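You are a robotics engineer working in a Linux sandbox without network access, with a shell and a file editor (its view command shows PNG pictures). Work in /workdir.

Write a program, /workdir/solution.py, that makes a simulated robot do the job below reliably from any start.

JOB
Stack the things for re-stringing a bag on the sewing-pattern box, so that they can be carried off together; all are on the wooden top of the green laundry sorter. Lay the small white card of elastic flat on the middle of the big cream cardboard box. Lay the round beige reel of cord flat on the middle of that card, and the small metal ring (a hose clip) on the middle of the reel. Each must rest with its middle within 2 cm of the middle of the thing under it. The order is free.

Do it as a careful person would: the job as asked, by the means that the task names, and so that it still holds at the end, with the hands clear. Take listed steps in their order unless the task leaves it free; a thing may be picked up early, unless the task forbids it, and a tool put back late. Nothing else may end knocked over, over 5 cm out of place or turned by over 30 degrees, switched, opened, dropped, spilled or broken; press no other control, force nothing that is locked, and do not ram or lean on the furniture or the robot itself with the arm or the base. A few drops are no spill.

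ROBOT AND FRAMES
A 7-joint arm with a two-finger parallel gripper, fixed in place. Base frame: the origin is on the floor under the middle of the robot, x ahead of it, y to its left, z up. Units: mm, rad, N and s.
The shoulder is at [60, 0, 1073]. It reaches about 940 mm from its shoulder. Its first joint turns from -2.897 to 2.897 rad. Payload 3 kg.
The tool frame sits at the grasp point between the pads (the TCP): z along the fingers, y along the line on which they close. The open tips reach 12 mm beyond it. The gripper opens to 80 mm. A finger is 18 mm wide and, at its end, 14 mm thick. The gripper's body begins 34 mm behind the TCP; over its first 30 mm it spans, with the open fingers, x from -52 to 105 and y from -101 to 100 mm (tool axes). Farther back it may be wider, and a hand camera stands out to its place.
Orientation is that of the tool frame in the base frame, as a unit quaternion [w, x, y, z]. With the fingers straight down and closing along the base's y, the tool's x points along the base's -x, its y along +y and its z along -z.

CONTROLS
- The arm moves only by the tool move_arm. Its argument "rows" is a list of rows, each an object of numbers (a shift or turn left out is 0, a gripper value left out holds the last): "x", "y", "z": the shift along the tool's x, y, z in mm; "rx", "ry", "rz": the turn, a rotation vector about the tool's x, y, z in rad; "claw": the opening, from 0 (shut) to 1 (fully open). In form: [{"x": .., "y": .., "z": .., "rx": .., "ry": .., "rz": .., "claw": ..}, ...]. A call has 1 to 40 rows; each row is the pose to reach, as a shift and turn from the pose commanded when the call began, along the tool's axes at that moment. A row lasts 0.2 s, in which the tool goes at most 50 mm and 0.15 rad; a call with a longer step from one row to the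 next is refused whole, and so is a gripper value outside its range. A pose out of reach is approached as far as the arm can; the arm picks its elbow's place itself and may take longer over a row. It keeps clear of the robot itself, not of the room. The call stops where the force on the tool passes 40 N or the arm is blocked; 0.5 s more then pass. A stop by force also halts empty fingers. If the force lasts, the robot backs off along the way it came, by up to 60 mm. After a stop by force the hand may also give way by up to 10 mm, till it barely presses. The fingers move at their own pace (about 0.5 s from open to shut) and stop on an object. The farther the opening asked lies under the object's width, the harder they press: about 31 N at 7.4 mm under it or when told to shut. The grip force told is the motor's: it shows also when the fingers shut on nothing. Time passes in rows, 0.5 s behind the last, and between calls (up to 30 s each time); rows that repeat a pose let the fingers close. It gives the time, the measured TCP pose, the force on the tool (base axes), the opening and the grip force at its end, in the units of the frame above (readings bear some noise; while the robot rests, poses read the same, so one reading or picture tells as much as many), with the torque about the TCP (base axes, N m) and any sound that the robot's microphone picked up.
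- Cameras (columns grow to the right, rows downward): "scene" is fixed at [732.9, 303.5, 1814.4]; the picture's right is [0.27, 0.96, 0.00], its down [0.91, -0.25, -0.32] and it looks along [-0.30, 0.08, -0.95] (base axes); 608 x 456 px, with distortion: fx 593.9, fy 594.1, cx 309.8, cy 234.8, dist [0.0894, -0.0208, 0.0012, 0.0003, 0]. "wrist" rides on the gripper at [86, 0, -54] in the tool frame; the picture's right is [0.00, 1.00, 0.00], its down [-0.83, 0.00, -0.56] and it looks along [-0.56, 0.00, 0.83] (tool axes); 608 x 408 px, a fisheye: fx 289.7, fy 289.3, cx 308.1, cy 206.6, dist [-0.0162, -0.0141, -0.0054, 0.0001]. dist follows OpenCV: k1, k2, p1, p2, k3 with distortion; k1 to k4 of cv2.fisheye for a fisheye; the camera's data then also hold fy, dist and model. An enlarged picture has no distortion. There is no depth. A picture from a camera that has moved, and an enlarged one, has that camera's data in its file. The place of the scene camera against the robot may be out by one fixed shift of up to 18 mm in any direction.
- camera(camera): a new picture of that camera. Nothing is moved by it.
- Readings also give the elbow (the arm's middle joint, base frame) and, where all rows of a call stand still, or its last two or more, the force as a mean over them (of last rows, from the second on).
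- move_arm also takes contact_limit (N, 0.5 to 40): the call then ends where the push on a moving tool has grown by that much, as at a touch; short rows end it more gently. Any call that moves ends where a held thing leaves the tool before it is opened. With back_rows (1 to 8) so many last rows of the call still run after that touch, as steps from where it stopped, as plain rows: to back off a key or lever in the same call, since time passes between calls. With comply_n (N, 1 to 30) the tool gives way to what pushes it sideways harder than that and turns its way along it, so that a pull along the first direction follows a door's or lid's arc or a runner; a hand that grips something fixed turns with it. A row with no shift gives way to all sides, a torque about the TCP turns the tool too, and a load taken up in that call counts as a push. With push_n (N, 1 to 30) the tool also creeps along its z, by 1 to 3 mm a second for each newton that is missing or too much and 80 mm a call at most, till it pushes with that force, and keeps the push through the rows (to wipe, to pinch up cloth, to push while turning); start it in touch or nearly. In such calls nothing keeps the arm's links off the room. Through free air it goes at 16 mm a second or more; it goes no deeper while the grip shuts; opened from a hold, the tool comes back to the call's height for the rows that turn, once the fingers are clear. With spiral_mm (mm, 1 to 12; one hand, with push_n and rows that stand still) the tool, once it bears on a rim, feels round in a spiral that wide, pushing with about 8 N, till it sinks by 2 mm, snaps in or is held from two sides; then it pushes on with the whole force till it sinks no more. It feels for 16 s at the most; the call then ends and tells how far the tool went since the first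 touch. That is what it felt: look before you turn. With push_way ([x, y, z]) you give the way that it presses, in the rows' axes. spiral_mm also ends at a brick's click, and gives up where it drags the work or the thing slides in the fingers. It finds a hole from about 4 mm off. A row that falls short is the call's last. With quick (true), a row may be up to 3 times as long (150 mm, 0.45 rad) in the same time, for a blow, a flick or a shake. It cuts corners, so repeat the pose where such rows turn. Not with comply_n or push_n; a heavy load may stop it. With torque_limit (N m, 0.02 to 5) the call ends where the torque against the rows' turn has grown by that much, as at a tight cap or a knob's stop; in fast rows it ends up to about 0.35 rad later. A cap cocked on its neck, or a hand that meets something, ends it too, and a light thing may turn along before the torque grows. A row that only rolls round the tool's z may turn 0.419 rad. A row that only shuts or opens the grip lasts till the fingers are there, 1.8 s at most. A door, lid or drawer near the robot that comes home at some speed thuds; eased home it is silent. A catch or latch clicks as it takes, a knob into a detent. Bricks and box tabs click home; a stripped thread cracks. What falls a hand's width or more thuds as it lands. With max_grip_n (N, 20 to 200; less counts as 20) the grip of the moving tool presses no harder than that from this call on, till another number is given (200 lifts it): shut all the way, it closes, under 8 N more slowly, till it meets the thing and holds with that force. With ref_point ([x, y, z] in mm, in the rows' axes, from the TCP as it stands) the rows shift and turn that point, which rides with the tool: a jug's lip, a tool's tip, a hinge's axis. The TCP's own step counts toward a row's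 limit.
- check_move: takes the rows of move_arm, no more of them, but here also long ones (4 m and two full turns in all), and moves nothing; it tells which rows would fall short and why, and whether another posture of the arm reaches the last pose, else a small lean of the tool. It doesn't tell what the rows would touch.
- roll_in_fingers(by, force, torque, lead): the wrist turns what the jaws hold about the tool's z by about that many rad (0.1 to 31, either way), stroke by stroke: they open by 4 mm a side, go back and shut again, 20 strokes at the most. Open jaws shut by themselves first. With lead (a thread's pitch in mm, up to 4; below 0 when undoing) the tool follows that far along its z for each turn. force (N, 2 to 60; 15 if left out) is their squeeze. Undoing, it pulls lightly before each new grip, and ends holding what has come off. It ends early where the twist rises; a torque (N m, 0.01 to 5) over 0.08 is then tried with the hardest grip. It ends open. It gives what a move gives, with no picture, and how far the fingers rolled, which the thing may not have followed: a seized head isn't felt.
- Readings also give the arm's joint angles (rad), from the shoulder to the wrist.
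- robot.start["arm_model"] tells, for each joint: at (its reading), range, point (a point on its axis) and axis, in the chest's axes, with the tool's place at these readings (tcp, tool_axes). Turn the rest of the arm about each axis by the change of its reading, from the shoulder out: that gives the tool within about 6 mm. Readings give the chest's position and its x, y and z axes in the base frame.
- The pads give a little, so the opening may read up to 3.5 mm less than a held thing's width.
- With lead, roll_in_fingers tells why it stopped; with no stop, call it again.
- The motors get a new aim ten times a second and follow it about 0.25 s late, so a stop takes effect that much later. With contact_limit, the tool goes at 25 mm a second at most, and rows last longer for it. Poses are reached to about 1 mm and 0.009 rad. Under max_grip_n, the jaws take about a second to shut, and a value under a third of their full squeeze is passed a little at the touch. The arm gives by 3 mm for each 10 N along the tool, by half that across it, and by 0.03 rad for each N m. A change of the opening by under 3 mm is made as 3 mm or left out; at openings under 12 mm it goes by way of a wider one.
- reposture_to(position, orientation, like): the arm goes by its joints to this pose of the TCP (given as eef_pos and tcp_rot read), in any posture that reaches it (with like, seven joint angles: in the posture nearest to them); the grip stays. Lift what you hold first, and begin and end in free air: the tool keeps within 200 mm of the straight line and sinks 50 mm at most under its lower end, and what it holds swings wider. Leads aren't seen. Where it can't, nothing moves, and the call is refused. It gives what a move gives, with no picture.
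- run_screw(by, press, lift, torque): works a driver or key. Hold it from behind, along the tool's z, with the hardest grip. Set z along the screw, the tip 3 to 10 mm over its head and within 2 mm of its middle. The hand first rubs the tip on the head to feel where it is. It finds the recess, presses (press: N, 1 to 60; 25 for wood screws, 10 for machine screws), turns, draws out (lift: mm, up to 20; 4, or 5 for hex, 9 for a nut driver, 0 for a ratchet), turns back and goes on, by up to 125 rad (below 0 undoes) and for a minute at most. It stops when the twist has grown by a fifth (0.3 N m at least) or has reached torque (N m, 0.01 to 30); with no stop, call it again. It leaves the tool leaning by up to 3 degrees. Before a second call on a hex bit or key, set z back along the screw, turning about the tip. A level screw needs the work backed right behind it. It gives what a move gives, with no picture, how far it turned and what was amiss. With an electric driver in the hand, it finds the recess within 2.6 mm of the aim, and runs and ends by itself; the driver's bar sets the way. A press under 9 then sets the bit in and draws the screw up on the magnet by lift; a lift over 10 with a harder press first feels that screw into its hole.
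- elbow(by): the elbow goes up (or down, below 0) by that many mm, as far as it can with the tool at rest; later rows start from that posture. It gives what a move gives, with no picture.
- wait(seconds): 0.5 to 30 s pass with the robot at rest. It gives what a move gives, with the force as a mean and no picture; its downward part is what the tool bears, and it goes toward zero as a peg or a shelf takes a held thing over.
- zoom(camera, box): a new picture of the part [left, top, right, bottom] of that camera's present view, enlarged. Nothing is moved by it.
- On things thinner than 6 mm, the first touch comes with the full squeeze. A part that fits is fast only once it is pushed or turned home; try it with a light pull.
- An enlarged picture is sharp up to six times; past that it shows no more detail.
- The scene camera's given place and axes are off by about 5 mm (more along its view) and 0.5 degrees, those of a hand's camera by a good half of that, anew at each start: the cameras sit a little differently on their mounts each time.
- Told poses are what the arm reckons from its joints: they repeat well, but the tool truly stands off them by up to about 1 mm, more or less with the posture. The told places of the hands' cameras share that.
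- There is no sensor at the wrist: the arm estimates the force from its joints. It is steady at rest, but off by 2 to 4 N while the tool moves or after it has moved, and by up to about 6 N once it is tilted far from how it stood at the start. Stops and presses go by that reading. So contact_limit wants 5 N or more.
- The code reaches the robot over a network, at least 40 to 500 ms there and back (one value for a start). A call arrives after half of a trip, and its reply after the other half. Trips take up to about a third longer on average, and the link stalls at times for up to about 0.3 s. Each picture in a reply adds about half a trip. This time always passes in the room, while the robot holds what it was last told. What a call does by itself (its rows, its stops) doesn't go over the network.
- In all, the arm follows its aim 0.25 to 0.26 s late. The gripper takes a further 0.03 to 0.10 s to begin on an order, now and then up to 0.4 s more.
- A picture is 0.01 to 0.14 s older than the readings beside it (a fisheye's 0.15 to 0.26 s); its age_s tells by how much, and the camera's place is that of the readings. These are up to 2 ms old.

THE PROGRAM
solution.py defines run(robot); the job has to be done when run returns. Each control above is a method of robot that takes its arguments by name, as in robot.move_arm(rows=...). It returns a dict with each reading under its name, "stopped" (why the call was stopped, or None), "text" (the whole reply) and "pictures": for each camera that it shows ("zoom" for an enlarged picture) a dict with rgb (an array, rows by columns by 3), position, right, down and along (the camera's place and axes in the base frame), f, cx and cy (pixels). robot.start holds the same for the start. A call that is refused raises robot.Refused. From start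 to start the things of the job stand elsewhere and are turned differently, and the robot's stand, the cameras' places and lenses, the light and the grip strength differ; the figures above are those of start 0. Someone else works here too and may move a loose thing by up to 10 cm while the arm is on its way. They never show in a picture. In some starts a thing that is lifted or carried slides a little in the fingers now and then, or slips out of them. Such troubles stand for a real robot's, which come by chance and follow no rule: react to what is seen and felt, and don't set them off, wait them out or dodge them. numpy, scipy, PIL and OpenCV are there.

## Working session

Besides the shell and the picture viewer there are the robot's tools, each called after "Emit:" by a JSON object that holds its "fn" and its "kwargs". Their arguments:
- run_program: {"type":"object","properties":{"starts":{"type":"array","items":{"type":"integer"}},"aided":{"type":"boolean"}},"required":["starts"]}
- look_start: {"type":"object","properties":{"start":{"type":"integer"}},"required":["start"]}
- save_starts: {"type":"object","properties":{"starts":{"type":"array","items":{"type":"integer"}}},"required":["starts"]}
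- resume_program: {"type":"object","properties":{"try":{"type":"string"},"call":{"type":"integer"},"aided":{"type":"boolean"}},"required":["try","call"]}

Start 0 reads:
time: 0.0
eef_pos: [402.4, 81.9, 1120.4]
tcp_rot: [0.0, 0.0, 1.0, 0.0]
ft_force: [0.0, 0.0, 0.0]
moment: [0.0, 0.0, 0.0]
opening: 80.1
gripper_force: 0.1
joint angles: [0.197, -0.651, 0.031, 2.553, 0.019, 1.239, 0.216]
elbow: [-64.1, -22.0, 1374.0]
chest position: [-0.0, 0.0, 1073.0]
chest axes: [[1.0, 0.0, 0.0], [0.0, 1.0, 0.0], [0.0, 0.0, 1.0]]
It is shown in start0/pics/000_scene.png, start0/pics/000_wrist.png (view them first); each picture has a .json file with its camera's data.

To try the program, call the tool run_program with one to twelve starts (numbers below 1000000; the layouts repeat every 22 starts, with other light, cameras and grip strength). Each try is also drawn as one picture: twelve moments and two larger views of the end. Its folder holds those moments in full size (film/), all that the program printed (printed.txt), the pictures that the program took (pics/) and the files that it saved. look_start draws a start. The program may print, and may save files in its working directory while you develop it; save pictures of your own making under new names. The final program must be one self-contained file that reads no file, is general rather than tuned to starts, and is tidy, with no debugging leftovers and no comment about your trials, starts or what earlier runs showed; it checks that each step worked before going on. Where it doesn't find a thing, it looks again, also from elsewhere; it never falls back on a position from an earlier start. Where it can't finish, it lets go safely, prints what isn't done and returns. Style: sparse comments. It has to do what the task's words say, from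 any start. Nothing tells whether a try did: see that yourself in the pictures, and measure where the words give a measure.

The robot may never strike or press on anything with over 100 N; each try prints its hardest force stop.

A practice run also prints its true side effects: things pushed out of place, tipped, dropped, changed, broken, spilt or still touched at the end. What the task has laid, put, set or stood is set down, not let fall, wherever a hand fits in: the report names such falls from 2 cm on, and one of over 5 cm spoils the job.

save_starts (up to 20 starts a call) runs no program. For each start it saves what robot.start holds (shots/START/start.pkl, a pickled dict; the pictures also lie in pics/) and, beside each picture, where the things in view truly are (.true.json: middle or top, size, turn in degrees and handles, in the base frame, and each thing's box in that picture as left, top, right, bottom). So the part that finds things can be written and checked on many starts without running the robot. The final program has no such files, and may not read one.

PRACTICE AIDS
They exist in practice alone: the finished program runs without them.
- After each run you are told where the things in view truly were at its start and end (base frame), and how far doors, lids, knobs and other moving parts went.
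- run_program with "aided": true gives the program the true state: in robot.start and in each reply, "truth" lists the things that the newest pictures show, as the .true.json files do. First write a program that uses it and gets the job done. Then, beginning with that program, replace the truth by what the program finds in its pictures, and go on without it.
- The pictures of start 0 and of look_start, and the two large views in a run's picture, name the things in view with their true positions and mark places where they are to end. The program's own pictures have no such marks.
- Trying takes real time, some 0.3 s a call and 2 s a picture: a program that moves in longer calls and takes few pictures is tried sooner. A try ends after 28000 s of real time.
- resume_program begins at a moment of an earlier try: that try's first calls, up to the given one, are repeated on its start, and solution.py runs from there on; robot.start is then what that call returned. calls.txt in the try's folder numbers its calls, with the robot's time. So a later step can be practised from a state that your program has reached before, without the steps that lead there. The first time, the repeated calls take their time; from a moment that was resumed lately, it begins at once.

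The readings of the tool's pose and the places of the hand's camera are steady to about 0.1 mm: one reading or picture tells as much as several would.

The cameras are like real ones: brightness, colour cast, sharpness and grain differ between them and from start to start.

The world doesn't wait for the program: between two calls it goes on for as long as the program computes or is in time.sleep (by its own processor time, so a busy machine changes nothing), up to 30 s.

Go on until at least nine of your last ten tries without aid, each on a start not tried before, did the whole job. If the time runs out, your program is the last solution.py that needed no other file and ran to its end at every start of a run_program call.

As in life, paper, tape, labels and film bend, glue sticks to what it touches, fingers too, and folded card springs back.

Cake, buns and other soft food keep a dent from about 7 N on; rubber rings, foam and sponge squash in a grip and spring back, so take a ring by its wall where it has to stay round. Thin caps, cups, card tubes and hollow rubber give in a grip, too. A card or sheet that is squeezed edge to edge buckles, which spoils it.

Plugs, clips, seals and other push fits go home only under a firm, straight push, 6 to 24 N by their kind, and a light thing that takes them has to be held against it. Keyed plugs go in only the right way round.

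```bash
cd /workdir; ls -laR . | head -50; cat start0/pics/*.json; nproc; python3 -c "import cv2,sys;print(cv2.__version__,sys.version)"
```

```text
.:
total 16
drwxr-xr-x  4 agent agent 4096 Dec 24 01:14 .
drwxr-xr-x 22 root  root  4096 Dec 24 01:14 ..
drwxr-xr-x  2 agent agent 4096 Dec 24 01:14 pics
drwxr-xr-x  3 agent agent 4096 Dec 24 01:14 start0

./pics:
total 8
drwxr-xr-x 2 agent agent 4096 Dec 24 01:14 .
drwxr-xr-x 4 agent agent 4096 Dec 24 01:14 ..

./start0:
total 12
drwxr-xr-x 3 agent agent 4096 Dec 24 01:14 .
drwxr-xr-x 4 agent agent 4096 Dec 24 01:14 ..
drwxr-xr-x 2 agent agent 4096 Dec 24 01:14 pics

./start0/pics:
total 664
drwxr-xr-x 2 agent agent   4096 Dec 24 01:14 .
drwxr-xr-x 3 agent agent   4096 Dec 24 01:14 ..
-rw-r--r-- 1 agent agent    273 Jan  1  1970 000_scene.json
-rw-r--r-- 1 agent agent 339985 Jan  1  1970 000_scene.png
-rw-r--r-- 1 agent agent    271 Jan  1  1970 000_wrist.json
-rw-r--r-- 1 agent agent 316481 Jan  1  1970 000_wrist.png
{"position": [732.9, 303.5, 1814.4], "right": [0.2682, 0.9634, 0.0], "down": [0.9141, -0.2545, -0.3157], "along": [-0.3041, 0.0847, -0.9489], "f": 593.9, "cx": 309.8, "cy": 234.8, "fy": 594.1, "dist": [0.0894, -0.0208, 0.0012, 0.0003, 0], "model": "radial", "age_s": 0.072}{"position": [316.2, 83.1, 1173.8], "right": [-0.0015, 1.0, -0.0001], "down": [0.8273, 0.0013, 0.5618], "along": [0.5618, 0.0007, -0.8273], "f": 289.7, "cx": 308.1, "cy": 206.6, "fy": 289.3, "dist": [-0.0162, -0.0141, -0.0054, 0.0001], "model": "fisheye", "age_s": 0.194}2
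4.12.0 3.13.15 (main, Aug  5 2026, 12:25:43) [GCC 15.3.0]
```

View /workdir/start0/pics/000_scene.png

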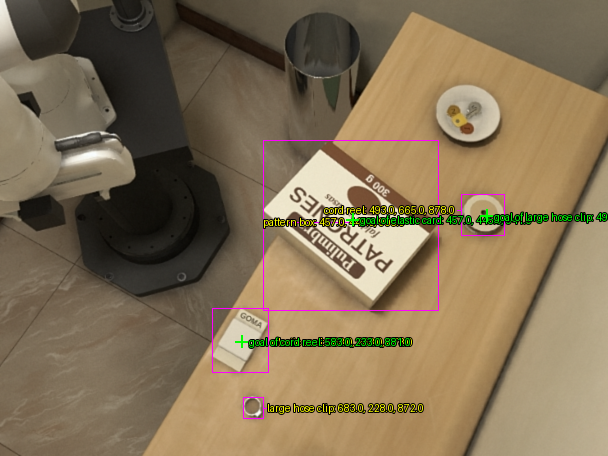

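View /workdir/start0/pics/000_wrist.png

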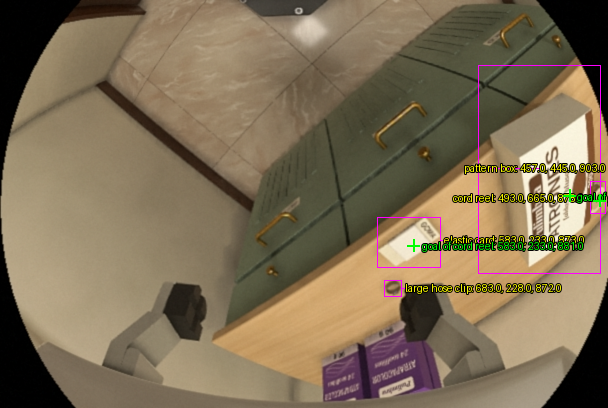

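Emit:
{"fn": "save_starts", "kwargs": {"starts": [0,1,2,3,4,5,6,7,8,9,10,11]}}

```text
shots/0: start.pkl, pics/000_scene.true.json, pics/000_wrist.true.json
shots/1: start.pkl, pics/000_scene.true.json, pics/000_wrist.true.json
shots/2: start.pkl, pics/000_scene.true.json, pics/000_wrist.true.json
shots/3: start.pkl, pics/000_scene.true.json, pics/000_wrist.true.json
shots/4: start.pkl, pics/000_scene.true.json, pics/000_wrist.true.json
shots/5: start.pkl, pics/000_scene.true.json, pics/000_wrist.true.json
shots/6: start.pkl, pics/000_scene.true.json, pics/000_wrist.true.json
shots/7: start.pkl, pics/000_scene.true.json, pics/000_wrist.true.json
shots/8: start.pkl, pics/000_scene.true.json, pics/000_wrist.true.json
shots/9: start.pkl, pics/000_scene.true.json, pics/000_wrist.true.json
shots/10: start.pkl, pics/000_scene.true.json, pics/000_wrist.true.json
shots/11: start.pkl, pics/000_scene.true.json, pics/000_wrist.true.json
```

```bash
cd /workdir; ls -R shots/0; cat shots/0/pics/*.true.json; python3 -c "
import pickle
d=pickle.load(open('shots/0/start.pkl','rb'))
for k,v in d.items():
    if k=='pictures':
        for c,p in v.items(): print(c,{a:(b if a!='rgb' else b.shape) for a,b in p.items()})
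    else: print(k,v)
"; pip list 2>/dev/null
```

```text
shots/0:
pics
start.pkl

shots/0/pics:
000_scene.json
000_scene.png
000_scene.true.json
000_wrist.json
000_wrist.png
000_wrist.true.json
{"time_s": 0.0, "things": [{"name": "elastic card", "centre": [583.0, 233.0, 873.0], "size": [53.0, 85.0, 10.0], "yaw": 45.0, "tilt": 0, "foot_top_z": [868.0, 878.0], "box": [212, 308, 268, 372]}, {"name": "pattern box", "centre": [457.0, 445.0, 903.0], "size": [220.0, 160.0, 70.0], "yaw": -146.0, "tilt": 0, "foot_top_z": [868.0, 938.0], "box": [263, 140, 438, 310]}, {"name": "cord reel", "centre": [493.0, 665.0, 878.0], "size": [64.0, 64.0, 20.0], "yaw": 22.0, "tilt": 0, "foot_top_z": [868.0, 888.0], "box": [461, 194, 504, 235]}, {"name": "large hose clip", "centre": [683.0, 228.0, 872.0], "size": [28.0, 28.0, 9.0], "yaw": 28.0, "tilt": 0, "foot_top_z": [868.0, 877.0], "box": [243, 397, 263, 418]}]}{"time_s": 0.0, "things": [{"name": "elastic card", "centre": [583.0, 233.0, 873.0], "size": [53.0, 85.0, 10.0], "yaw": 45.0, "tilt": 0, "foot_top_z": [868.0, 878.0], "box": [377, 217, 440, 267]}, {"name": "pattern box", "centre": [457.0, 445.0, 903.0], "size": [220.0, 160.0, 70.0], "yaw": -146.0, "tilt": 0, "foot_top_z": [868.0, 938.0], "box": [478, 65, 600, 273]}, {"name": "cord reel", "centre": [493.0, 665.0, 878.0], "size": [64.0, 64.0, 20.0], "yaw": 22.0, "tilt": 0, "foot_top_z": [868.0, 888.0], "box": [590, 181, 605, 213]}, {"name": "large hose clip", "centre": [683.0, 228.0, 872.0], "size": [28.0, 28.0, 9.0], "yaw": 28.0, "tilt": 0, "foot_top_z": [868.0, 877.0], "box": [384, 280, 401, 296]}]}stopped None
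text time: 0.0
eef_pos: [402.4, 81.9, 1120.4]
tcp_rot: [0.0, 0.0, 1.0, 0.0]
ft_force: [0.0, 0.0, 0.0]
moment: [0.0, 0.0, 0.0]
opening: 80.1
gripper_force: 0.1
joint angles: [0.197, -0.651, 0.031, 2.553, 0.019, 1.239, 0.216]
elbow: [-64.1, -22.0, 1374.0]
chest position: [-0.0, 0.0, 1073.0]
chest axes: [[1.0, 0.0, 0.0], [0.0, 1.0, 0.0], [0.0, 0.0, 1.0]]
time 0.0
eef_pos [402.4, 81.9, 1120.4]
tcp_rot [0.0, 0.0, 1.0, 0.0]
ft_force [0.0, 0.0, 0.0]
moment [0.0, 0.0, 0.0]
opening 80.1
gripper_force 0.1
joint angles [0.197, -0.651, 0.031, 2.553, 0.019, 1.239, 0.216]
elbow [-64.1, -22.0, 1374.0]
chest position [-0.0, 0.0, 1073.0]
chest axes [[1.0, 0.0, 0.0], [0.0, 1.0, 0.0], [0.0, 0.0, 1.0]]
scene {'position': array([ 732.9,  303.5, 1814.4]), 'right': array([0.2682, 0.9634, 0.    ]), 'down': array([ 0.9141, -0.2545, -0.3157]), 'along': array([-0.3041,  0.0847, -0.9489]), 'f': 593.9, 'cx': 309.8, 'cy': 234.8, 'fy': 594.1, 'dist': array([ 0.0894, -0.0208,  0.0012,  0.0003,  0.    ]), 'model': 'radial', 'age_s': 0.072, 'rgb': (456, 608, 3)}
wrist {'position': array([ 316.2,   83.1, 1173.8]), 'right': array([-1.5e-03,  1.0e+00, -1.0e-04]), 'down': array([0.8273, 0.0013, 0.5618]), 'along': array([ 5.618e-01,  7.000e-04, -8.273e-01]), 'f': 289.7, 'cx': 308.1, 'cy': 206.6, 'fy': 289.3, 'dist': array([-0.0162, -0.0141, -0.0054,  0.0001]), 'model': 'fisheye', 'age_s': 0.194, 'rgb': (408, 608, 3)}
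arm_model {'at': [0.19792, -0.65188, 0.03089, 2.55359, 0.0199, 1.23936, 0.21572], 'range': [[-2.86234, 2.86234], [-1.72788, 1.72788], [-2.86234, 2.86234], [0.10472, 3.03687], [-2.86234, 2.86234], [-0.57596, 3.12414], [-3.64774, 2.07694]], 'point': [[60.0, 0.0, 0.0], [60.0, 0.0, 0.0], [-128.0, -37.7, 251.2], [-64.2, -22.3, 301.2], [316.4, 62.9, 254.4], [316.4, 62.9, 254.4], [402.3, 81.8, 147.4]], 'axis': [[0.0, 0.0, 1.0], [-0.1966, 0.9805, 0.0], [-0.5948, -0.1193, 0.795], [-0.2207, 0.9752, -0.0188], [0.9237, 0.2028, -0.3252], [-0.2144, 0.9768, 0.0001], [0.0002, 0.0001, -1.0]], 'slides': [False, False, False, False, False, False, False], 'tcp': [402.3, 81.8, 47.4], 'tool_axes': [[-1.0, -0.0003, -0.0002], [-0.0003, 1.0, 0.0001], [0.0002, 0.0001, -1.0]]}
```

```bash
cd /workdir; python3 -c "
import cv2,numpy as np,json
for cam in ['scene','wrist']:
  for g in range(2):
    ims=[cv2.imread(f'shots/{i}/pics/000_{cam}.png') for i in range(g*6,g*6+6)]
    cv2.imwrite(f'pics/m_{cam}{g}.png',np.vstack([np.hstack(ims[:3]),np.hstack(ims[3:])]))
for i in range(12):
    print(i,json.load(open(f'shots/{i}/pics/000_scene.json')))
    t=json.load(open(f'shots/{i}/pics/000_scene.true.json'))
    print('  ',t)
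"
```

```text
0 {'position': [732.9, 303.5, 1814.4], 'right': [0.2682, 0.9634, 0.0], 'down': [0.9141, -0.2545, -0.3157], 'along': [-0.3041, 0.0847, -0.9489], 'f': 593.9, 'cx': 309.8, 'cy': 234.8, 'fy': 594.1, 'dist': [0.0894, -0.0208, 0.0012, 0.0003, 0], 'model': 'radial', 'age_s': 0.072}
   {'time_s': 0.0, 'things': [{'name': 'elastic card', 'centre': [583.0, 233.0, 873.0], 'size': [53.0, 85.0, 10.0], 'yaw': 45.0, 'tilt': 0, 'foot_top_z': [868.0, 878.0], 'box': [212, 308, 268, 372]}, {'name': 'pattern box', 'centre': [457.0, 445.0, 903.0], 'size': [220.0, 160.0, 70.0], 'yaw': -146.0, 'tilt': 0, 'foot_top_z': [868.0, 938.0], 'box': [263, 140, 438, 310]}, {'name': 'cord reel', 'centre': [493.0, 665.0, 878.0], 'size': [64.0, 64.0, 20.0], 'yaw': 22.0, 'tilt': 0, 'foot_top_z': [868.0, 888.0], 'box': [461, 194, 504, 235]}, {'name': 'large hose clip', 'centre': [683.0, 228.0, 872.0], 'size': [28.0, 28.0, 9.0], 'yaw': 28.0, 'tilt': 0, 'foot_top_z': [868.0, 877.0], 'box': [243, 397, 263, 418]}]}
1 {'position': [615.6, 5.0, 1834.2], 'right': [0.8486, 0.529, 0.0], 'down': [0.499, -0.8006, -0.3317], 'along': [-0.1755, 0.2815, -0.9434], 'f': 441.8, 'cx': 309.8, 'cy': 234.8, 'fy': 442.0, 'dist': [0.0894, -0.0208, 0.0012, 0.0003, 0], 'model': 'radial', 'age_s': 0.018}
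   {'time_s': 0.0, 'things': [{'name': 'elastic card', 'centre': [681.0, 44.0, 873.0], 'size': [53.0, 85.0, 10.0], 'yaw': 45.0, 'tilt': 0, 'foot_top_z': [868.0, 878.0], 'box': [335, 367, 370, 418]}, {'name': 'pattern box', 'centre': [559.0, 346.0, 903.0], 'size': [220.0, 160.0, 70.0], 'yaw': -128.0, 'tilt': 0, 'foot_top_z': [868.0, 938.0], 'box': [315, 185, 440, 291]}, {'name': 'cord reel', 'centre': [481.0, 604.0, 878.0], 'size': [64.0, 64.0, 20.0], 'yaw': -98.0, 'tilt': 0, 'foot_top_z': [868.0, 888.0], 'box': [384, 127, 411, 154]}, {'name': 'large hose clip', 'centre': [616.0, 145.0, 872.0], 'size': [28.0, 28.0, 9.0], 'yaw': 134.0, 'tilt': 0, 'foot_top_z': [868.0, 877.0], 'box': [343, 323, 355, 337]}, {'name': 'sorter middle drawer', 'centre': [619.0, 194.0, 751.0], 'handles': [[519.0, 94.0, 767.0]], 'moves': 'slides', 'axis': [-0.71, -0.71, 0.0], 'now': 0.0, 'shut_open': [0.0, 257.0], 'box': [297, 328, 302, 338]}]}
2 {'position': [605.6, 304.5, 1832.1], 'right': [0.4643, 0.8857, 0.0], 'down': [0.8726, -0.4575, -0.1708], 'along': [-0.1513, 0.0793, -0.9853], 'f': 453.8, 'cx': 309.8, 'cy': 234.8, 'fy': 454.0, 'dist': [0.0894, -0.0208, 0.0012, 0.0003, 0], 'model': 'radial', 'age_s': 0.017}
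   {'time_s': 0.0, 'things': [{'name': 'elastic card', 'centre': [426.0, 402.0, 873.0], 'size': [53.0, 85.0, 10.0], 'yaw': 45.0, 'tilt': 0, 'foot_top_z': [868.0, 878.0], 'box': [295, 196, 330, 240]}, {'name': 'pattern box', 'centre': [656.0, 467.0, 903.0], 'size': [220.0, 160.0, 70.0], 'yaw': 68.0, 'tilt': 0, 'foot_top_z': [868.0, 938.0], 'box': [335, 255, 464, 351]}, {'name': 'cord reel', 'centre': [360.0, 531.0, 878.0], 'size': [64.0, 64.0, 20.0], 'yaw': 146.0, 'tilt': 0, 'foot_top_z': [868.0, 888.0], 'box': [337, 148, 368, 180]}, {'name': 'large hose clip', 'centre': [713.0, 211.0, 872.0], 'size': [28.0, 28.0, 9.0], 'yaw': 106.0, 'tilt': 0, 'foot_top_z': [868.0, 877.0], 'box': [287, 380, 302, 396]}, {'name': 'colour catcher box', 'centre': [800.0, 292.0, 948.0], 'size': [110.0, 40.0, 160.0], 'yaw': -45.0, 'tilt': 0, 'foot_top_z': [868.0, 1028.0], 'box': [333, 379, 381, 471]}, {'name': 'sorter middle drawer', 'centre': [548.0, 407.0, 751.0], 'handles': [[448.0, 306.0, 767.0]], 'moves': 'slides', 'axis': [-0.71, -0.71, 0.0], 'now': 0.0, 'shut_open': [0.0, 257.0]}, {'name': 'colour catcher box', 'centre': [842.0, 331.0, 948.0], 'size': [110.0, 40.0, 160.0], 'yaw': -43.0, 'tilt': 0, 'foot_top_z': [868.0, 1028.0], 'box': [366, 390, 414, 471]}, {'name': 'colour catcher box', 'centre': [895.0, 204.0, 948.0], 'size': [110.0, 40.0, 160.0], 'yaw': -42.0, 'tilt': 0, 'foot_top_z': [868.0, 1028.0], 'box': [325, 448, 355, 470]}]}
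3 {'position': [178.5, 591.0, 1794.6], 'right': [-0.3964, -0.9181, 0.0], 'down': [-0.8337, 0.36, -0.4188], 'along': [0.3845, -0.166, -0.9081], 'f': 557.0, 'cx': 309.8, 'cy': 234.8, 'fy': 557.2, 'dist': [0.0894, -0.0208, 0.0012, 0.0003, 0], 'model': 'radial', 'age_s': 0.08}
   {'time_s': 0.0, 'things': [{'name': 'elastic card', 'centre': [576.0, 301.0, 873.0], 'size': [53.0, 85.0, 10.0], 'yaw': 45.0, 'tilt': 0, 'foot_top_z': [868.0, 878.0], 'box': [344, 185, 384, 232]}, {'name': 'pattern box', 'centre': [508.0, 639.0, 903.0], 'size': [220.0, 160.0, 70.0], 'yaw': 96.0, 'tilt': 0, 'foot_top_z': [868.0, 938.0], 'box': [110, 230, 283, 388]}, {'name': 'cord reel', 'centre': [334.0, 494.0, 878.0], 'size': [64.0, 64.0, 20.0], 'yaw': -133.0, 'tilt': 0, 'foot_top_z': [868.0, 888.0], 'box': [304, 351, 344, 394]}, {'name': 'large hose clip', 'centre': [762.0, 486.0, 872.0], 'size': [28.0, 28.0, 9.0], 'yaw': 82.0, 'tilt': 0, 'foot_top_z': [868.0, 877.0], 'box': [225, 157, 242, 171]}]}
4 {'position': [317.0, 496.4, 1810.1], 'right': [-0.7003, -0.7138, 0.0], 'down': [-0.6943, 0.6812, -0.2322], 'along': [0.1657, -0.1626, -0.9727], 'f': 505.5, 'cx': 309.8, 'cy': 234.8, 'fy': 505.7, 'dist': [0.0894, -0.0208, 0.0012, 0.0003, 0], 'model': 'radial', 'age_s': 0.021}
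   {'time_s': 0.0, 'things': [{'name': 'elastic card', 'centre': [603.0, 189.0, 873.0], 'size': [53.0, 85.0, 10.0], 'yaw': 45.0, 'tilt': 0, 'foot_top_z': [868.0, 878.0], 'box': [297, 114, 324, 155]}, {'name': 'pattern box', 'centre': [525.0, 531.0, 903.0], 'size': [220.0, 160.0, 70.0], 'yaw': -151.0, 'tilt': 0, 'foot_top_z': [868.0, 938.0], 'box': [122, 217, 277, 344]}, {'name': 'cord reel', 'centre': [431.0, 667.0, 878.0], 'size': [64.0, 64.0, 20.0], 'yaw': 132.0, 'tilt': 0, 'foot_top_z': [868.0, 888.0], 'box': [164, 356, 204, 395]}, {'name': 'large hose clip', 'centre': [656.0, 242.0, 872.0], 'size': [28.0, 28.0, 9.0], 'yaw': 14.0, 'tilt': 0, 'foot_top_z': [868.0, 877.0], 'box': [264, 127, 279, 141]}, {'name': 'colour catcher box', 'centre': [730.0, 292.0, 948.0], 'size': [110.0, 40.0, 160.0], 'yaw': -45.0, 'tilt': 0, 'foot_top_z': [868.0, 1028.0], 'box': [201, 55, 240, 152]}]}
5 {'position': [684.0, 469.2, 1869.4], 'right': [-0.2096, 0.9778, 0.0], 'down': [0.9442, 0.2024, -0.2597], 'along': [-0.2539, -0.0544, -0.9657], 'f': 613.2, 'cx': 309.8, 'cy': 234.8, 'fy': 613.4, 'dist': [0.0894, -0.0208, 0.0012, 0.0003, 0], 'model': 'radial', 'age_s': 0.073}
   {'time_s': 0.0, 'things': [{'name': 'elastic card', 'centre': [728.0, 288.0, 873.0], 'size': [53.0, 85.0, 10.0], 'yaw': 45.0, 'tilt': 0, 'foot_top_z': [868.0, 878.0], 'box': [166, 373, 231, 433]}, {'name': 'pattern box', 'centre': [587.0, 660.0, 903.0], 'size': [220.0, 160.0, 70.0], 'yaw': 40.0, 'tilt': 0, 'foot_top_z': [868.0, 938.0], 'box': [371, 272, 549, 461]}, {'name': 'cord reel', 'centre': [481.0, 455.0, 878.0], 'size': [64.0, 64.0, 20.0], 'yaw': 96.0, 'tilt': 0, 'foot_top_z': [868.0, 888.0], 'box': [317, 250, 356, 291]}, {'name': 'large hose clip', 'centre': [636.0, 487.0, 872.0], 'size': [28.0, 28.0, 9.0], 'yaw':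 27.0, 'tilt': 0, 'foot_top_z': [868.0, 877.0], 'box': [328, 361, 344, 382]}]}
6 {'position': [513.6, 189.1, 1793.8], 'right': [0.8758, 0.4826, 0.0], 'down': [0.4754, -0.8626, -0.1728], 'along': [-0.0834, 0.1514, -0.9849], 'f': 581.3, 'cx': 309.8, 'cy': 234.8, 'fy': 581.5, 'dist': [0.0894, -0.0208, 0.0012, 0.0003, 0], 'model': 'radial', 'age_s': 0.049}
   {'time_s': 0.0, 'things': [{'name': 'elastic card', 'centre': [722.0, 356.0, 873.0], 'size': [53.0, 85.0, 10.0], 'yaw': 45.0, 'tilt': 0, 'foot_top_z': [868.0, 878.0], 'box': [460, 285, 510, 348]}, {'name': 'pattern box', 'centre': [492.0, 482.0, 903.0], 'size': [220.0, 160.0, 70.0], 'yaw': 140.0, 'tilt': 0, 'foot_top_z': [868.0, 938.0], 'box': [320, 84, 473, 258]}, {'name': 'cord reel', 'centre': [331.0, 426.0, 878.0], 'size': [64.0, 64.0, 20.0], 'yaw': 130.0, 'tilt': 0, 'foot_top_z': [868.0, 888.0], 'box': [266, 141, 305, 182]}, {'name': 'large hose clip', 'centre': [617.0, 194.0, 872.0], 'size': [28.0, 28.0, 9.0], 'yaw': 39.0, 'tilt': 0, 'foot_top_z': [868.0, 877.0], 'box': [367, 367, 387, 385]}, {'name': 'coin', 'centre': [282.0, 609.0, 877.0], 'size': [24.0, 24.0, 2.0], 'yaw': 155.0, 'tilt': 0, 'foot_top_z': [876.0, 878.0]}, {'name': 'coin', 'centre': [244.0, 598.0, 877.0], 'size': [24.0, 24.0, 2.0], 'yaw': 75.0, 'tilt': 0, 'foot_top_z': [876.0, 878.0]}, {'name': 'door key', 'centre': [261.0, 615.0, 880.0], 'size': [50.0, 23.0, 2.0], 'yaw': 105.0, 'tilt': 3, 'foot_top_z': [877.0, 882.0]}, {'name': 'trinket dish', 'centre': [261.0, 614.0, 880.0], 'size': [110.0, 110.0, 24.0], 'yaw': 75.0, 'tilt': 0, 'foot_top_z': [868.0, 892.0], 'box': [283, 13, 337, 72]}, {'name': 'coin', 'centre': [249.0, 634.0, 879.0], 'size': [24.0, 24.0, 2.0], 'yaw': 114.0, 'tilt': 9, 'foot_top_z': [876.0, 882.0]}, {'name': 'sorter left drawer',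 'centre': [284.0, 600.0, 751.0], 'handles': [[183.0, 500.0, 767.0]], 'moves': 'slides', 'axis': [-0.71, -0.71, 0.0], 'now': 0.0, 'shut_open': [0.0, 257.0]}]}
7 {'position': [445.5, 400.7, 1858.7], 'right': [0.9985, -0.0543, 0.0], 'down': [-0.0536, -0.9843, -0.1682], 'along': [0.0091, 0.1679, -0.9858], 'f': 587.3, 'cx': 309.8, 'cy': 234.8, 'fy': 587.4, 'dist': [0.0894, -0.0208, 0.0012, 0.0003, 0], 'model': 'radial', 'age_s': 0.095}
   {'time_s': 0.0, 'things': [{'name': 'elastic card', 'centre': [398.0, 505.0, 873.0], 'size': [53.0, 85.0, 10.0], 'yaw': 45.0, 'tilt': 0, 'foot_top_z': [868.0, 878.0], 'box': [260, 247, 318, 303]}, {'name': 'pattern box', 'centre': [516.0, 631.0, 903.0], 'size': [220.0, 160.0, 70.0], 'yaw': 145.0, 'tilt': 0, 'foot_top_z': [868.0, 938.0], 'box': [272, 113, 442, 270]}, {'name': 'cord reel', 'centre': [369.0, 750.0, 878.0], 'size': [64.0, 64.0, 20.0], 'yaw': 169.0, 'tilt': 0, 'foot_top_z': [868.0, 888.0], 'box': [245, 114, 284, 154]}, {'name': 'large hose clip', 'centre': [681.0, 498.0, 872.0], 'size': [28.0, 28.0, 9.0], 'yaw': -108.0, 'tilt': 0, 'foot_top_z': [868.0, 877.0], 'box': [450, 262, 468, 281]}, {'name': 'colour catcher box', 'centre': [765.0, 327.0, 948.0], 'size': [110.0, 40.0, 160.0], 'yaw': -45.0, 'tilt': 0, 'foot_top_z': [868.0, 1028.0], 'box': [488, 341, 608, 423]}, {'name': 'colour catcher box', 'centre': [859.0, 239.0, 948.0], 'size': [110.0, 40.0, 160.0], 'yaw': -42.0, 'tilt': 0, 'foot_top_z': [868.0, 1028.0], 'box': [555, 404, 632, 471]}]}
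8 {'position': [444.8, 677.6, 1798.2], 'right': [-0.9942, 0.1071, 0.0], 'down': [0.0997, 0.9248, -0.3672], 'along': [-0.0393, -0.3651, -0.9302], 'f': 545.1, 'cx': 309.8, 'cy': 234.8, 'fy': 545.3, 'dist': [0.0894, -0.0208, 0.0012, 0.0003, 0], 'model': 'radial', 'age_s': 0.021}
   {'time_s': 0.0, 'things': [{'name': 'elastic card', 'centre': [694.0, 260.0, 873.0], 'size': [53.0, 85.0, 10.0], 'yaw': 45.0, 'tilt': 0, 'foot_top_z': [868.0, 878.0], 'box': [124, 199, 178, 246]}, {'name': 'pattern box', 'centre': [508.0, 440.0, 903.0], 'size': [220.0, 160.0, 70.0], 'yaw': 122.0, 'tilt': 0, 'foot_top_z': [868.0, 938.0], 'box': [177, 220, 339, 390]}, {'name': 'cord reel', 'centre': [334.0, 590.0, 878.0], 'size': [64.0, 64.0, 20.0], 'yaw': -43.0, 'tilt': 0, 'foot_top_z': [868.0, 888.0], 'box': [354, 365, 395, 408]}, {'name': 'large hose clip', 'centre': [718.0, 455.0, 872.0], 'size': [28.0, 28.0, 9.0], 'yaw': 145.0, 'tilt': 0, 'foot_top_z': [868.0, 877.0], 'box': [128, 321, 147, 338]}]}
9 {'position': [446.0, 509.4, 1891.3], 'right': [-0.825, 0.5651, 0.0], 'down': [0.5618, 0.8203, -0.1072], 'along': [-0.0606, -0.0884, -0.9942], 'f': 424.9, 'cx': 309.8, 'cy': 234.8, 'fy': 425.1, 'dist': [0.0894, -0.0208, 0.0012, 0.0003, 0], 'model': 'radial', 'age_s': 0.024}
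   {'time_s': 0.0, 'things': [{'name': 'elastic card', 'centre': [516.0, 241.0, 873.0], 'size': [53.0, 85.0, 10.0], 'yaw': 45.0, 'tilt': 0, 'foot_top_z': [868.0, 878.0], 'box': [202, 197, 242, 223]}, {'name': 'pattern box', 'centre': [374.0, 522.0, 903.0], 'size': [220.0, 160.0, 70.0], 'yaw': 148.0, 'tilt': 0, 'foot_top_z': [868.0, 938.0], 'box': [289, 234, 391, 311]}, {'name': 'cord reel', 'centre': [417.0, 793.0, 878.0], 'size': [64.0, 64.0, 20.0], 'yaw': -115.0, 'tilt': 0, 'foot_top_z': [868.0, 888.0], 'box': [376, 367, 406, 399]}, {'name': 'large hose clip', 'centre': [603.0, 602.0, 872.0], 'size': [28.0, 28.0, 9.0], 'yaw': -163.0, 'tilt': 0, 'foot_top_z': [868.0, 877.0], 'box': [271, 351, 283, 365]}, {'name': 'colour catcher box', 'centre': [730.0, 292.0, 948.0], 'size': [110.0, 40.0, 160.0], 'yaw': -45.0, 'tilt': 0, 'foot_top_z': [868.0, 1028.0], 'box': [98, 263, 183, 294]}]}
10 {'position': [261.8, 635.5, 1823.2], 'right': [-0.9111, -0.4122, 0.0], 'down': [-0.4013, 0.8869, -0.2289], 'along': [0.0943, -0.2085, -0.9735], 'f': 480.3, 'cx': 309.8, 'cy': 234.8, 'fy': 480.5, 'dist': [0.0894, -0.0208, 0.0012, 0.0003, 0], 'model': 'radial', 'age_s': 0.086}
   {'time_s': 0.0, 'things': [{'name': 'elastic card', 'centre': [657.0, 507.0, 873.0], 'size': [53.0, 85.0, 10.0], 'yaw': 45.0, 'tilt': 0, 'foot_top_z': [868.0, 878.0], 'box': [145, 184, 181, 231]}, {'name': 'pattern box', 'centre': [342.0, 568.0, 903.0], 'size': [220.0, 160.0, 70.0], 'yaw': -127.0, 'tilt': 0, 'foot_top_z': [868.0, 938.0], 'box': [216, 230, 364, 365]}, {'name': 'cord reel', 'centre': [162.0, 668.0, 878.0], 'size': [64.0, 64.0, 20.0], 'yaw': 68.0, 'tilt': 0, 'foot_top_z': [868.0, 888.0], 'box': [339, 370, 375, 408]}, {'name': 'large hose clip', 'centre': [528.0, 359.0, 872.0], 'size': [28.0, 28.0, 9.0],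 'yaw': 42.0, 'tilt': 0, 'foot_top_z': [868.0, 877.0], 'box': [243, 163, 258, 177]}]}
11 {'position': [287.6, 487.8, 1822.2], 'right': [-0.604, -0.797, 0.0], 'down': [-0.765, 0.5797, -0.2806], 'along': [0.2236, -0.1695, -0.9598], 'f': 587.0, 'cx': 309.8, 'cy': 234.8, 'fy': 587.2, 'dist': [0.0894, -0.0208, 0.0012, 0.0003, 0], 'model': 'radial', 'age_s': 0.018}
   {'time_s': 0.0, 'things': [{'name': 'elastic card', 'centre': [583.0, 240.0, 873.0], 'size': [53.0, 85.0, 10.0], 'yaw': 45.0, 'tilt': 0, 'foot_top_z': [868.0, 878.0], 'box': [298, 153, 334, 203]}, {'name': 'pattern box', 'centre': [501.0, 600.0, 903.0], 'size': [220.0, 160.0, 70.0], 'yaw': 54.0, 'tilt': 0, 'foot_top_z': [868.0, 938.0], 'box': [70, 286, 237, 402]}, {'name': 'cord reel', 'centre': [335.0, 404.0, 878.0], 'size': [64.0, 64.0, 20.0], 'yaw': -144.0, 'tilt': 0, 'foot_top_z': [868.0, 888.0], 'box': [307, 333, 349, 376]}, {'name': 'large hose clip', 'centre': [619.0, 463.0, 872.0], 'size': [28.0, 28.0, 9.0], 'yaw': 90.0, 'tilt': 0, 'foot_top_z': [868.0, 877.0], 'box': [184, 228, 204, 246]}, {'name': 'coin', 'centre': [186.0, 729.0, 877.0], 'size': [24.0, 24.0, 2.0], 'yaw': 75.0, 'tilt': 0, 'foot_top_z': [876.0, 878.0]}, {'name': 'door key', 'centre': [202.0, 745.0, 880.0], 'size': [50.0, 23.0, 2.0], 'yaw': 105.0, 'tilt': 3, 'foot_top_z': [877.0, 882.0]}, {'name': 'trinket dish', 'centre': [202.0, 745.0, 880.0], 'size': [110.0, 110.0, 24.0], 'yaw': 75.0, 'tilt': 0, 'foot_top_z': [868.0, 892.0]}, {'name': 'coin', 'centre': [224.0, 740.0, 877.0], 'size': [24.0, 24.0, 2.0], 'yaw': 155.0, 'tilt': 0, 'foot_top_z': [876.0, 878.0]}, {'name': 'coin', 'centre': [191.0, 765.0, 879.0], 'size': [24.0, 24.0, 2.0], 'yaw': 114.0, 'tilt': 9, 'foot_top_z': [876.0, 882.0]}]}
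```

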